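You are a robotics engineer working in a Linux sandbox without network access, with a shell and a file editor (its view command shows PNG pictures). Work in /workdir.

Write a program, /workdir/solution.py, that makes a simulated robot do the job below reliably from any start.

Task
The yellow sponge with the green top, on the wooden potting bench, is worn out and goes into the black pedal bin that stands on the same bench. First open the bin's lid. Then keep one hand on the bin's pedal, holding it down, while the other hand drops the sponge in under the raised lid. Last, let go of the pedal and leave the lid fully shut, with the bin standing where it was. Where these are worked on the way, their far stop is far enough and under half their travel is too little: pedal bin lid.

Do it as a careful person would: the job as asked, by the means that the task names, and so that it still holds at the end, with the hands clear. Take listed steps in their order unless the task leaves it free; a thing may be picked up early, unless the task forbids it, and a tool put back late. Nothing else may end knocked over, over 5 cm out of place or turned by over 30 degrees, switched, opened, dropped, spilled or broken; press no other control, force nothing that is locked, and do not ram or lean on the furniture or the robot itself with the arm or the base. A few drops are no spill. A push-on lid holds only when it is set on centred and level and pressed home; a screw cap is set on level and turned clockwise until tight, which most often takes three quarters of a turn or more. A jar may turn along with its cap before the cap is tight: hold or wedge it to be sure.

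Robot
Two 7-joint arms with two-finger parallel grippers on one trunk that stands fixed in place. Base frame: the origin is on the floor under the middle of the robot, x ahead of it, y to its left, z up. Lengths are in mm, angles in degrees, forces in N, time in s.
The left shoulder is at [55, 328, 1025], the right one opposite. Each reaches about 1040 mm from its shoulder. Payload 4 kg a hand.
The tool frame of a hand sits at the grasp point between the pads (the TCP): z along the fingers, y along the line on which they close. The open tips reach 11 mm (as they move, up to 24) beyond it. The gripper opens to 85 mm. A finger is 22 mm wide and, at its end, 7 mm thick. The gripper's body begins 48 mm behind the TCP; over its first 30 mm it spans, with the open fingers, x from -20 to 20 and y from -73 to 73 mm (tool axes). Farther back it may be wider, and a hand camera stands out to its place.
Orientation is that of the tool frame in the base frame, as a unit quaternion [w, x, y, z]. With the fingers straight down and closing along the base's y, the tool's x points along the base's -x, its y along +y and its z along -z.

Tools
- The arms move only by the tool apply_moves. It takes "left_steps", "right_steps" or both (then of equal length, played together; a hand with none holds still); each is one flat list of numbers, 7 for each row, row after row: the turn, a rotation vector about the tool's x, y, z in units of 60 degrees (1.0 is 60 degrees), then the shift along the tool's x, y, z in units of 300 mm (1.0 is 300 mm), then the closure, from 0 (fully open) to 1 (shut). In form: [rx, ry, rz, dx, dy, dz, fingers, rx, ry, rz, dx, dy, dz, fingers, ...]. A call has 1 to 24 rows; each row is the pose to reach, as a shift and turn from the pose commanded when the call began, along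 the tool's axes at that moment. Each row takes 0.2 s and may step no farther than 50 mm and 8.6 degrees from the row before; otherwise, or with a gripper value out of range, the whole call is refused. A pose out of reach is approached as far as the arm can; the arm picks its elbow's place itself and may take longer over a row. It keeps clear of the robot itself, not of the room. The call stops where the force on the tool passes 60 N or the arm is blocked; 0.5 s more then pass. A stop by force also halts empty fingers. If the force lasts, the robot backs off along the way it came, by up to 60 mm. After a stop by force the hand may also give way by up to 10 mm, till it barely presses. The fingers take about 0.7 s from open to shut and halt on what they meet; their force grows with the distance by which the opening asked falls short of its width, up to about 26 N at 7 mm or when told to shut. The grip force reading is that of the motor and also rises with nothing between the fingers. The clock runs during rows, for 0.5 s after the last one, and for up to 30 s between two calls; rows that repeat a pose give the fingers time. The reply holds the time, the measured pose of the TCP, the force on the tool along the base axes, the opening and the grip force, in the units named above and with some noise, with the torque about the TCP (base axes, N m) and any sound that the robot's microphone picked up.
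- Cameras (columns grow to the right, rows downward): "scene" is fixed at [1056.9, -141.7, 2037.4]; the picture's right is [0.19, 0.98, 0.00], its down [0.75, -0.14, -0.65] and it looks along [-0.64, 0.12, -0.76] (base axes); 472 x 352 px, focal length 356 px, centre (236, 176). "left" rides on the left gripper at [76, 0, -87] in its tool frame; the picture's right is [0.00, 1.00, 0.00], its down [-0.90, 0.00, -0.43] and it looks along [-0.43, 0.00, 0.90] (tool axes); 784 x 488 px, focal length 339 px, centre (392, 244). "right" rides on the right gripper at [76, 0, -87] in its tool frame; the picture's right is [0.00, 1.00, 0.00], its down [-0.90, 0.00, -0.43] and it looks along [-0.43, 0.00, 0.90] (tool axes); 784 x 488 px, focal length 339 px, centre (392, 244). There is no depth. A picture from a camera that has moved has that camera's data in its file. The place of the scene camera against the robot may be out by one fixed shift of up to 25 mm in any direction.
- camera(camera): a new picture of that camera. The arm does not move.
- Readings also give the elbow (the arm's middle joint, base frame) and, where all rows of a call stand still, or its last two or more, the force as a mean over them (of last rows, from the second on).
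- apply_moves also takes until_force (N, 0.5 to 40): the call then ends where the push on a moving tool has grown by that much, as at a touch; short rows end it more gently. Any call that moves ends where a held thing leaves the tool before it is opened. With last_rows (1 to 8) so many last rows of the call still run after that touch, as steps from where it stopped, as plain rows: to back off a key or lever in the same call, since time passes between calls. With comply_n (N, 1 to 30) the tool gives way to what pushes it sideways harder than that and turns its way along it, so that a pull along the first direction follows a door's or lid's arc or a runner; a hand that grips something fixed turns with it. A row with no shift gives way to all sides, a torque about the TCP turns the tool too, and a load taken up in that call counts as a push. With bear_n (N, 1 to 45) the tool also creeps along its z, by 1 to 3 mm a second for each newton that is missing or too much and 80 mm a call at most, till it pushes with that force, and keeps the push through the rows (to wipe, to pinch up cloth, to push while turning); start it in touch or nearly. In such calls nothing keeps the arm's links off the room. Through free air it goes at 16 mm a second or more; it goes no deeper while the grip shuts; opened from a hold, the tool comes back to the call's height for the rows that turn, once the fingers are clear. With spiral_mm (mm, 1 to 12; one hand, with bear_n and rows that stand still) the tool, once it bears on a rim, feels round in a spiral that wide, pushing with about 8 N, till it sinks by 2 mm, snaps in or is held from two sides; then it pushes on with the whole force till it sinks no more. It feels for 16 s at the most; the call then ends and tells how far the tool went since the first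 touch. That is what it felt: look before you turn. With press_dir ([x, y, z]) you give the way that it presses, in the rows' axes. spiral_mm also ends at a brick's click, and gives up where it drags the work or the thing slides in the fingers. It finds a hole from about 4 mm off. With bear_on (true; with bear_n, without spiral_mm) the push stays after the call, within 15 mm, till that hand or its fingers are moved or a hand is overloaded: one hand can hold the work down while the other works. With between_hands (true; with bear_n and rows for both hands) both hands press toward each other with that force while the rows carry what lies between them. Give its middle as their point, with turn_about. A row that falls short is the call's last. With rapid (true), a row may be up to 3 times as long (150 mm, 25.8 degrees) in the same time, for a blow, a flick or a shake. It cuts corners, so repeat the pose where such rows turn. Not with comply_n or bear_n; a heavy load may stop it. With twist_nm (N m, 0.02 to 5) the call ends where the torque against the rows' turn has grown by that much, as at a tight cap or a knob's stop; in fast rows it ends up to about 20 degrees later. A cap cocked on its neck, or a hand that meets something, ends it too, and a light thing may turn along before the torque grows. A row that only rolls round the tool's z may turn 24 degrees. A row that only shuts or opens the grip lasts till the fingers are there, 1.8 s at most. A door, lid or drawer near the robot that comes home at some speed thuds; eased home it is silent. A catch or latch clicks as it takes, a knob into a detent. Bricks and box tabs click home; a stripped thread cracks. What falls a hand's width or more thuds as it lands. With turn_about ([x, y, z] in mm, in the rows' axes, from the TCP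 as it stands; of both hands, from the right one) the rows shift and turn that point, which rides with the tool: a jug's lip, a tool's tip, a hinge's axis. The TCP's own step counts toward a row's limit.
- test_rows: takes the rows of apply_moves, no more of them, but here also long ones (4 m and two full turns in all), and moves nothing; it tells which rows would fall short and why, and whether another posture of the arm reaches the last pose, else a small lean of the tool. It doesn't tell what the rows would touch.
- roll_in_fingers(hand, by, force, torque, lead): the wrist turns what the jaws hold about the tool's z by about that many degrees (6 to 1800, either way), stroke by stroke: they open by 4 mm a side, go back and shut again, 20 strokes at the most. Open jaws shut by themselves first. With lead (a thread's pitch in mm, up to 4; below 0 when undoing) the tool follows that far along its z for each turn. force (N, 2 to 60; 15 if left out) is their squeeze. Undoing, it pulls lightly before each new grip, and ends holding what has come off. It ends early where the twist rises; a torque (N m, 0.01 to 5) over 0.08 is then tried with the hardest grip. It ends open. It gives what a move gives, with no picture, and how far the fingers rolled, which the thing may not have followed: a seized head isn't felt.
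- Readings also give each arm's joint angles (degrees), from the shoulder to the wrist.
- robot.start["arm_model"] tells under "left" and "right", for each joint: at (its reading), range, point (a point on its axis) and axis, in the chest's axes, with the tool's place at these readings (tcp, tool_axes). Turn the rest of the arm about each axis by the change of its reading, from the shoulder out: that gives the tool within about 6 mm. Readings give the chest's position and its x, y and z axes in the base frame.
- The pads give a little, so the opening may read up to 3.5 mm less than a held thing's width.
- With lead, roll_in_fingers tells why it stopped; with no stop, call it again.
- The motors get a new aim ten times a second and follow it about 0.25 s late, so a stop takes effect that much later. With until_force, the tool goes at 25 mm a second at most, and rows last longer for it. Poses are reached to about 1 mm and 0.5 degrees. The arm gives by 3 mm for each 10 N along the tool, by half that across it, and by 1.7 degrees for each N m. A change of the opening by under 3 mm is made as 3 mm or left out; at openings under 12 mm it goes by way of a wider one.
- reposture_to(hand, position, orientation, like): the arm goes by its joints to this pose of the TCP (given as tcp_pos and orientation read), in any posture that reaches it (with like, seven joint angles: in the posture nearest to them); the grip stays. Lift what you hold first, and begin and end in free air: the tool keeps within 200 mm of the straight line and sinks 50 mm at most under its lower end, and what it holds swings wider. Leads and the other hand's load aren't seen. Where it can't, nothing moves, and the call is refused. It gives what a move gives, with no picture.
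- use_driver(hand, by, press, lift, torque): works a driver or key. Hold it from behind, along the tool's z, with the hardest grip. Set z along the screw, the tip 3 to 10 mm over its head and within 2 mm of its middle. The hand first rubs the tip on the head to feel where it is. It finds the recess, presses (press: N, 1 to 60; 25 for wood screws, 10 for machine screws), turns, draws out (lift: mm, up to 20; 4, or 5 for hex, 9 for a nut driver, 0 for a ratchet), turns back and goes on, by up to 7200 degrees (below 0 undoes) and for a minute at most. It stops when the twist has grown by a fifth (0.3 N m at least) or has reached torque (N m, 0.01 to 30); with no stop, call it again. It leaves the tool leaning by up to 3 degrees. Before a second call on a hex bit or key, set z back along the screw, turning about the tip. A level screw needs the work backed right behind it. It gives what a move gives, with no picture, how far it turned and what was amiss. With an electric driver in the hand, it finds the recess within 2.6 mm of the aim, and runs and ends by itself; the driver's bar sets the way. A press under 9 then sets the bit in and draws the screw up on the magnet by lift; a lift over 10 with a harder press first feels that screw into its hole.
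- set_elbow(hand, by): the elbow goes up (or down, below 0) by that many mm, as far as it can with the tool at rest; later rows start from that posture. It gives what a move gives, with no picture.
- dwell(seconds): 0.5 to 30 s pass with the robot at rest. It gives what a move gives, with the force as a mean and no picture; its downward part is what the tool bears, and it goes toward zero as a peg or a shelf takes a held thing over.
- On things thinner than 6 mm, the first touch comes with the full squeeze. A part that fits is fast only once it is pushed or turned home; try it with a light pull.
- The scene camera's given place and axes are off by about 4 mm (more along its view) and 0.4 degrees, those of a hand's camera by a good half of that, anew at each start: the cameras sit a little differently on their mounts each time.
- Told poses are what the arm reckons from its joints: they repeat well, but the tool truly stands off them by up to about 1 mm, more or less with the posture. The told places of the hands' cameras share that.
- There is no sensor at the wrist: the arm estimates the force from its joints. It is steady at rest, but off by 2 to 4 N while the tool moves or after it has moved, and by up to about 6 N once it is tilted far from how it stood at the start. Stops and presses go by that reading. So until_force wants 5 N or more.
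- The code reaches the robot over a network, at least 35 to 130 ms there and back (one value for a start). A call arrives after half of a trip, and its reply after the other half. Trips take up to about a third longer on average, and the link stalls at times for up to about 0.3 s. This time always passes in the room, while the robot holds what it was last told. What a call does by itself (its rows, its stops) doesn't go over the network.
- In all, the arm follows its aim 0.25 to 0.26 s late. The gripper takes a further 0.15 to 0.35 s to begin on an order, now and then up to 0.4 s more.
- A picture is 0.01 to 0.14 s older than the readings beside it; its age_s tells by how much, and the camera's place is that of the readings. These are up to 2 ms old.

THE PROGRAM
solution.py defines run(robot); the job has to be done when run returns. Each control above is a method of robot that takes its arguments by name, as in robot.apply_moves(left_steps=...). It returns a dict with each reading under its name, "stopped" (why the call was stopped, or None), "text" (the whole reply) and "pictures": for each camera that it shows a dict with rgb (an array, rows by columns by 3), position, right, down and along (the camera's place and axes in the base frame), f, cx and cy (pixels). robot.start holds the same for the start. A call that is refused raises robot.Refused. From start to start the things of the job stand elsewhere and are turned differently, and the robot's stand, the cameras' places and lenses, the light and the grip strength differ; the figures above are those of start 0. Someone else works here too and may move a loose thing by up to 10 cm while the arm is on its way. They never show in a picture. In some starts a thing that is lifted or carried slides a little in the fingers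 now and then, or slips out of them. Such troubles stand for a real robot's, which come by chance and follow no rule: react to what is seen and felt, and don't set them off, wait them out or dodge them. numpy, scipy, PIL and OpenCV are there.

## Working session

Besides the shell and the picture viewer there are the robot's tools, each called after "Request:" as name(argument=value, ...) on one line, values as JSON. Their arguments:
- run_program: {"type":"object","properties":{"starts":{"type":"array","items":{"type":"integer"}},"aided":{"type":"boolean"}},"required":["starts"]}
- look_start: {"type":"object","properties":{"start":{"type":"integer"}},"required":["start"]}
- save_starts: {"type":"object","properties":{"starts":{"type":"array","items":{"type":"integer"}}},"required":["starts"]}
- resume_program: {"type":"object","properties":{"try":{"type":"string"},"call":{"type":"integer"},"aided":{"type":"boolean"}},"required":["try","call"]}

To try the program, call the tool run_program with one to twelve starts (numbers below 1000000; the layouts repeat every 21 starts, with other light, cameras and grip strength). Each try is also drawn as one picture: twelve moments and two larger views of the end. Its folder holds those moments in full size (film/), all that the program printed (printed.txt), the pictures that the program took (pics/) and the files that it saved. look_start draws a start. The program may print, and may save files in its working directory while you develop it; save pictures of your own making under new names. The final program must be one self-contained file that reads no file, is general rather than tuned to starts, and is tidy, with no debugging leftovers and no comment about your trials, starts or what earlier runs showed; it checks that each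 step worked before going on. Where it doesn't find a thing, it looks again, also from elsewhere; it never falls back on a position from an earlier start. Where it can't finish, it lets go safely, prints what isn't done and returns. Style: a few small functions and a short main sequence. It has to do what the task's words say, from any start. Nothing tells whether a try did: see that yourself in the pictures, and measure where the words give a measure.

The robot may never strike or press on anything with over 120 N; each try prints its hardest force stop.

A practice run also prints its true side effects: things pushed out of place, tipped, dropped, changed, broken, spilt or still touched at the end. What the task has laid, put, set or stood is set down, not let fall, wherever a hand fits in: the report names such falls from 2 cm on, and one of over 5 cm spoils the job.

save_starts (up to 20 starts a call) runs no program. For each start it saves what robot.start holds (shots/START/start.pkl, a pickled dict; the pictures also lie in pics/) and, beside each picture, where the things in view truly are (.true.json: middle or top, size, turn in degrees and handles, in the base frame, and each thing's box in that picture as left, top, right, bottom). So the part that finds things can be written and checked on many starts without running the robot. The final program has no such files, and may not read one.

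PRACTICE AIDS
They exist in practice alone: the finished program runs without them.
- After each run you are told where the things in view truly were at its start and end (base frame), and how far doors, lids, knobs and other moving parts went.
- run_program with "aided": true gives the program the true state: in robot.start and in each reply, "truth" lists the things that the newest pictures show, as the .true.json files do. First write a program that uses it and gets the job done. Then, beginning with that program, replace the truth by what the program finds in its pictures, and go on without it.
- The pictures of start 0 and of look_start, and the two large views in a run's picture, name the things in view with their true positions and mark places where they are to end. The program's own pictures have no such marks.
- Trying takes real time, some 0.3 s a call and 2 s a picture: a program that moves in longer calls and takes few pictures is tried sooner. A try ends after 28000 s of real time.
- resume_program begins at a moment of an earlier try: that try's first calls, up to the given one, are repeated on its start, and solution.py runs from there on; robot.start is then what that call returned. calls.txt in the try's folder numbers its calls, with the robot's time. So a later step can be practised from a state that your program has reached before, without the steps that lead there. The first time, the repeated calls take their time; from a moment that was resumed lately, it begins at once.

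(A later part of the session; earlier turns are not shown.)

View /workdir/pics/o.png

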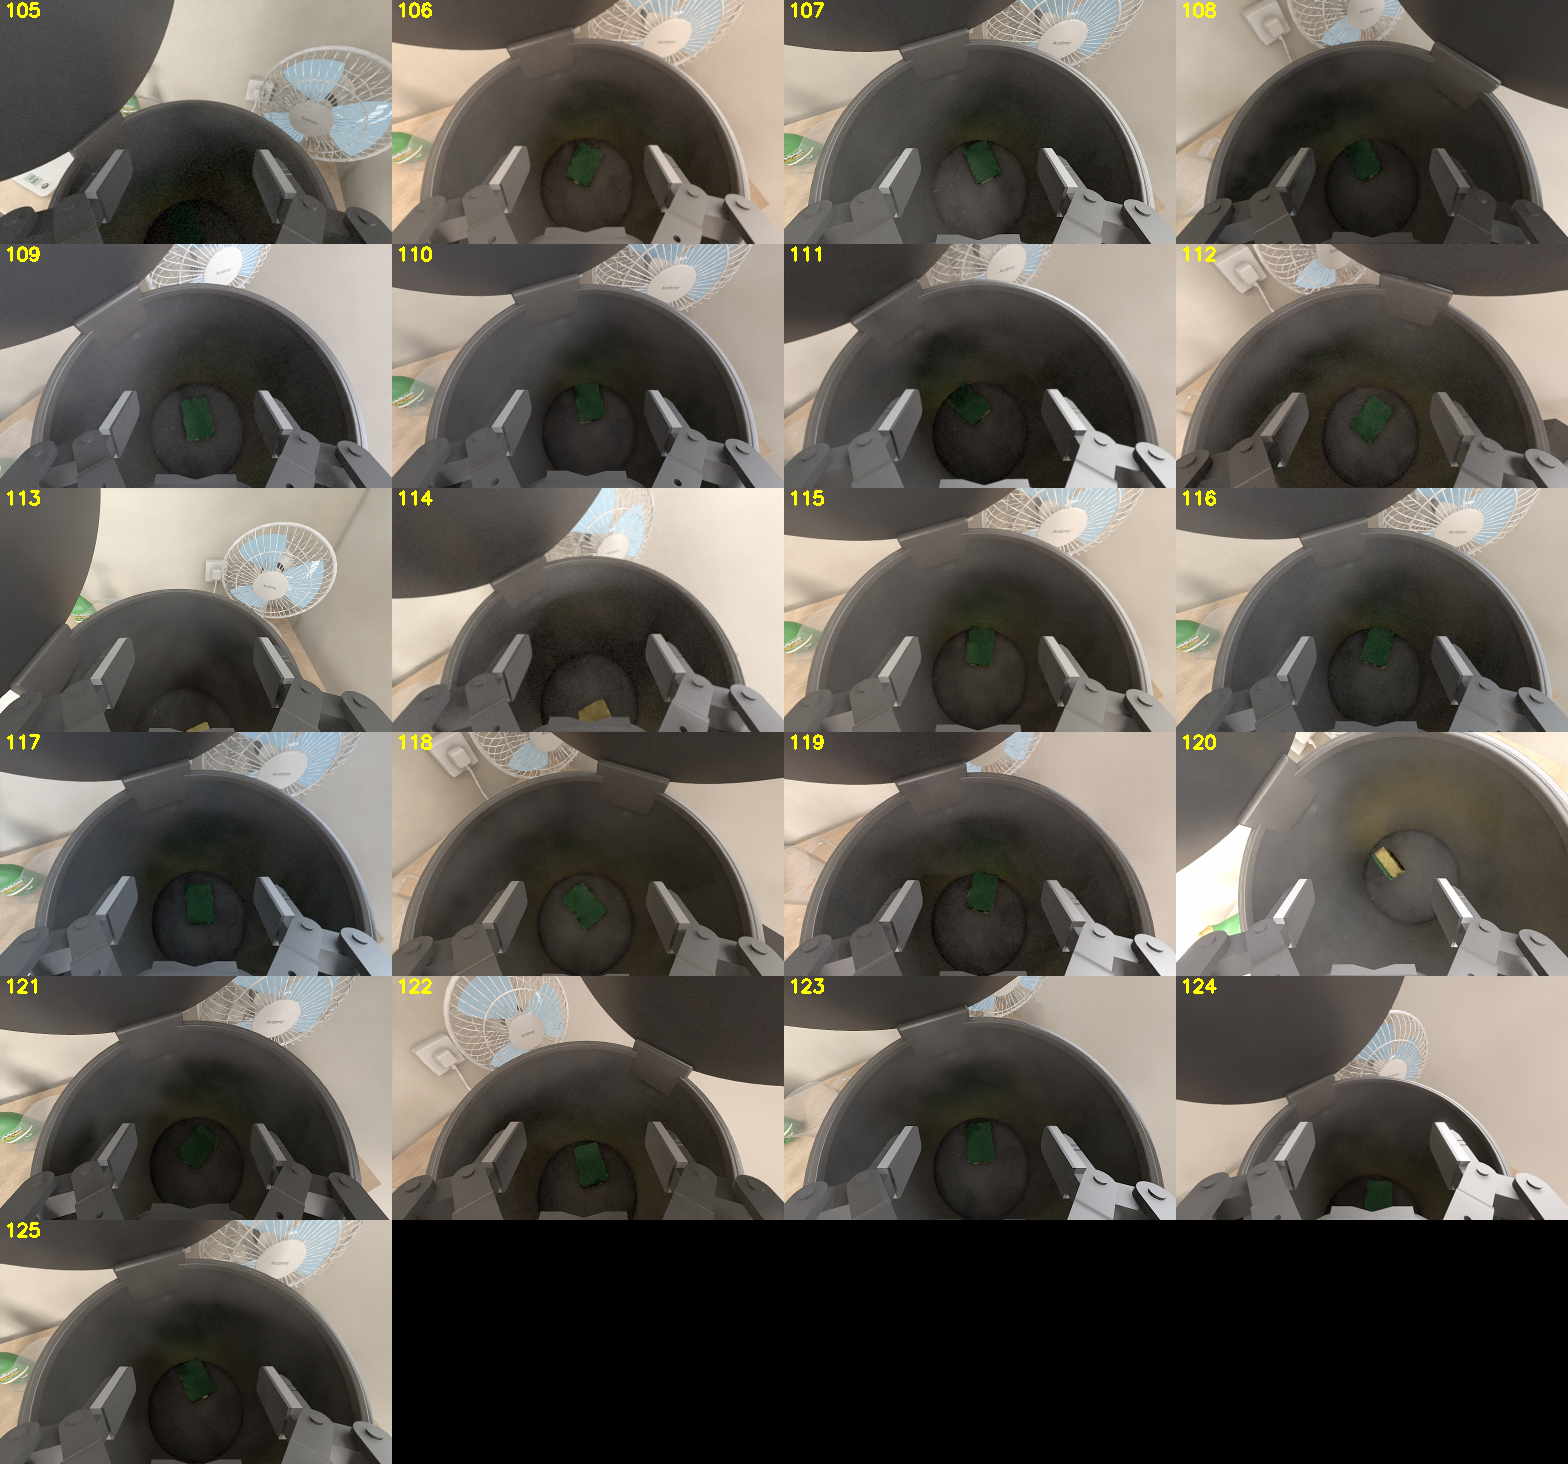

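```bash
cd /workdir && python3 - <<'EOF'
import glob, cv2, numpy as np
ims=[]
for d in ['runs/015_start105','runs/015_start113']:
    fs=sorted(glob.glob(d+'/pics/*.png'))
    i=[k for k,f in enumerate(fs) if f.endswith('scene.png')][-1]
    im=cv2.GaussianBlur(cv2.imread(fs[i+1]).astype('f4')/255,(0,0),1.2)[330:,230:560]
    im=np.clip(im/np.percentile(im,80)*0.7,0,1)
    ims.append(cv2.resize((im*255).astype('u1'),None,fx=2,fy=2))
cv2.imwrite('pics/o.png',np.hstack(ims))
EOF
cmp solution.py dev/old/solution_015.py && echo same; grep -n -i "open(\|truth\|pickle\|savez\|imwrite\|inject\|debug\|TODO" solution.py; ls runs | head -30; ls runs/001*; for d in runs/00[1-6]*; do echo == $d; head -c 900 $d/printed.txt; done
```

```text
same
003_start15
004_start1
005_start4
006_start4
007_start1
008_start1
009_start1
010_start1
011_start0
011_start15
011_start17
011_start19
011_start3
011_start7
012_start23
012_start24
012_start26
012_start27
012_start29
012_start30
012_start31
012_start32
012_start33
012_start34
013_start42
013_start45
013_start46
013_start56
013_start58
013_start60
== runs/003_start15
== runs/004_start1
right [ True] [ -0.5 -13.4   1.   62.8  -0.9  85.6   1.3] -> [108.6, -39.7, 55.9, 90.2, 33.8, 105.4, 119.1] [369.4, -339.7, 1158.6] stopped (right hand): the arm was blocked (upper arm on something outside); the commanded pose is now the measured one 2.2
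time: 2.2
left_tcp_pos: [374.8, 335.4, 1129.3]
left_orientation: [0.001, 0.001, 1.0, 0.0]
left_contact_force: [-0.3, -1.8, -2.3]
left_moment: [0.25, -0.06, 0.06]
left_width: 85.0
left_gripper_force: 0.1
left_joint angles: [-109.3, -21.4, -76.9, 89.8, -20.9, 94.8, -148.4]
left_elbow: [103.0, 175.9, 1413.9]
right_tcp_pos: [369.4, -339.7, 1158.6]
right_orientation: [0.024, 0.126, 0.991, 0.042]
right_contact_force: [-1.8, 0.3, 1.3]
right_moment: [-0.06, -0.26, -0.18]
right_width: 85.0
right_gripper_force: 0.1
right_joint angles: [108.6, -39.7, 55.9, 90.2, 33.8, 105.4, 119.1]
right_elbow: [152.0, -578.0, 1352.1]
the right upper arm leant on s== runs/005_start4
right [ True] [ -0.5 -13.4   1.1  62.8  -0.9  85.6   1.3] -> [-1.2, -13.4, 0.5, 62.8, -1.0, 85.6, 1.2] [419.9, -334.9, 1419.8] None 8.2
left [ True] [ -0.5 -13.4   1.   62.8  -0.9  85.6   1.3] -> [-0.6, -13.4, 0.7, 62.8, -0.6, 85.6, 1.0] [420.3, 334.8, 1420.2] None 8.8
right [ True] [ 16.    8.  -15.8  79.1   2.2  93.2 -31.5] -> [13.5, 8.2, -19.1, 79.2, 2.8, 93.2, -32.2] [379.5, -149.9, 1149.6] None 2.7
left [ True] [-27.3   1.4  -4.1 140.  -91.3  88.8  51.4] -> [-16.8, 1.1, 6.7, 140.3, -91.2, 89.2, 51.3] [380.3, 130.5, 1200.1] None 5.4
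right [ True] [ 16.    8.  -15.8  79.1   2.2  93.2  58.5] -> [13.8, 8.1, -18.4, 79.2, 2.6, 93.1, 57.9] [380.2, -150.3, 1150.0] None 5.4
time: 32.3
left_tcp_pos: [380.1, 130.3, 1200.1]
left_orientation: [0.691, 0.69, 0.153, 0.152]
left_contact_force: [2.3, 4.3, 0.9]
left_moment: [0.1, -0.05, -0.46]
left_width: 85.1
left_gripper_force: 0.0
left_joint angles== runs/006_start4
None
None [-74.3, -20.6, -99.2, 83.8, -34.9, 2.4, 14.3] [559.6, -100.8, 1430.6]
None [-107.5, -32.7, -122.1, 59.6, -39.9, 10.3, 11.8] [670.3, -169.2, 1430.4] [('pedal bin lid', 68.2), ('pedal', 6.5)]
[679.7, -169.6, 1431.0] [3.3, 2.8, 3.7] [-3.8, -1.4, 19.7] [('pedal bin lid', 68.2), ('pedal', 6.5)]
[689.9, -170.0, 1429.9] [2.1, 4.6, 2.9] [-4.0, -1.5, 20.3] [('pedal bin lid', 68.2), ('pedal', 6.5)]
[699.4, -170.1, 1429.1] [1.5, 2.9, 3.4] [-4.0, -1.4, 20.4] [('pedal bin lid', 69.2), ('pedal', 6.5)]
[710.5, -169.7, 1430.6] [3.6, 3.0, 2.4] [-3.8, -1.4, 20.0] [('pedal bin lid', 71.9), ('pedal', 6.5)]
[720.5, -170.7, 1429.0] [5.3, 2.1, 1.8] [-3.7, -1.3, 19.9] [('pedal bin lid', 74.3), ('pedal', 6.5)]
[730.0, -170.4, 1431.4] [3.4, 1.7, 2.0] [-4.1, -1.6, 20.0] [('pedal bin lid', 77.1), ('pedal', 6.5)]
[740.5, -169.5, 1429.2] [3.4, 1.9, 4.2] [-3.7, -1.1, 19.9] [('pedal bin lid', 79.5), ('pedal',ls: cannot access 'runs/001*': No such file or directory
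head: cannot open 'runs/003_start15/printed.txt' for reading: No such file or directory
```

View /workdir/pics/o.png

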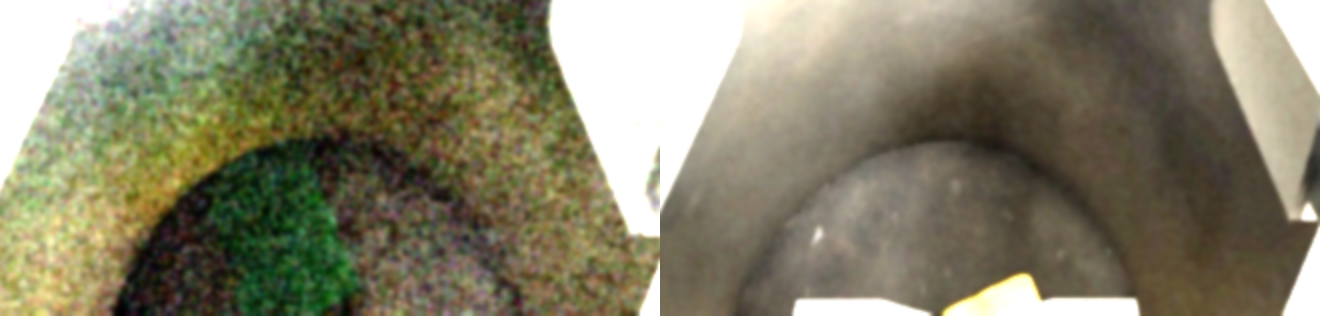

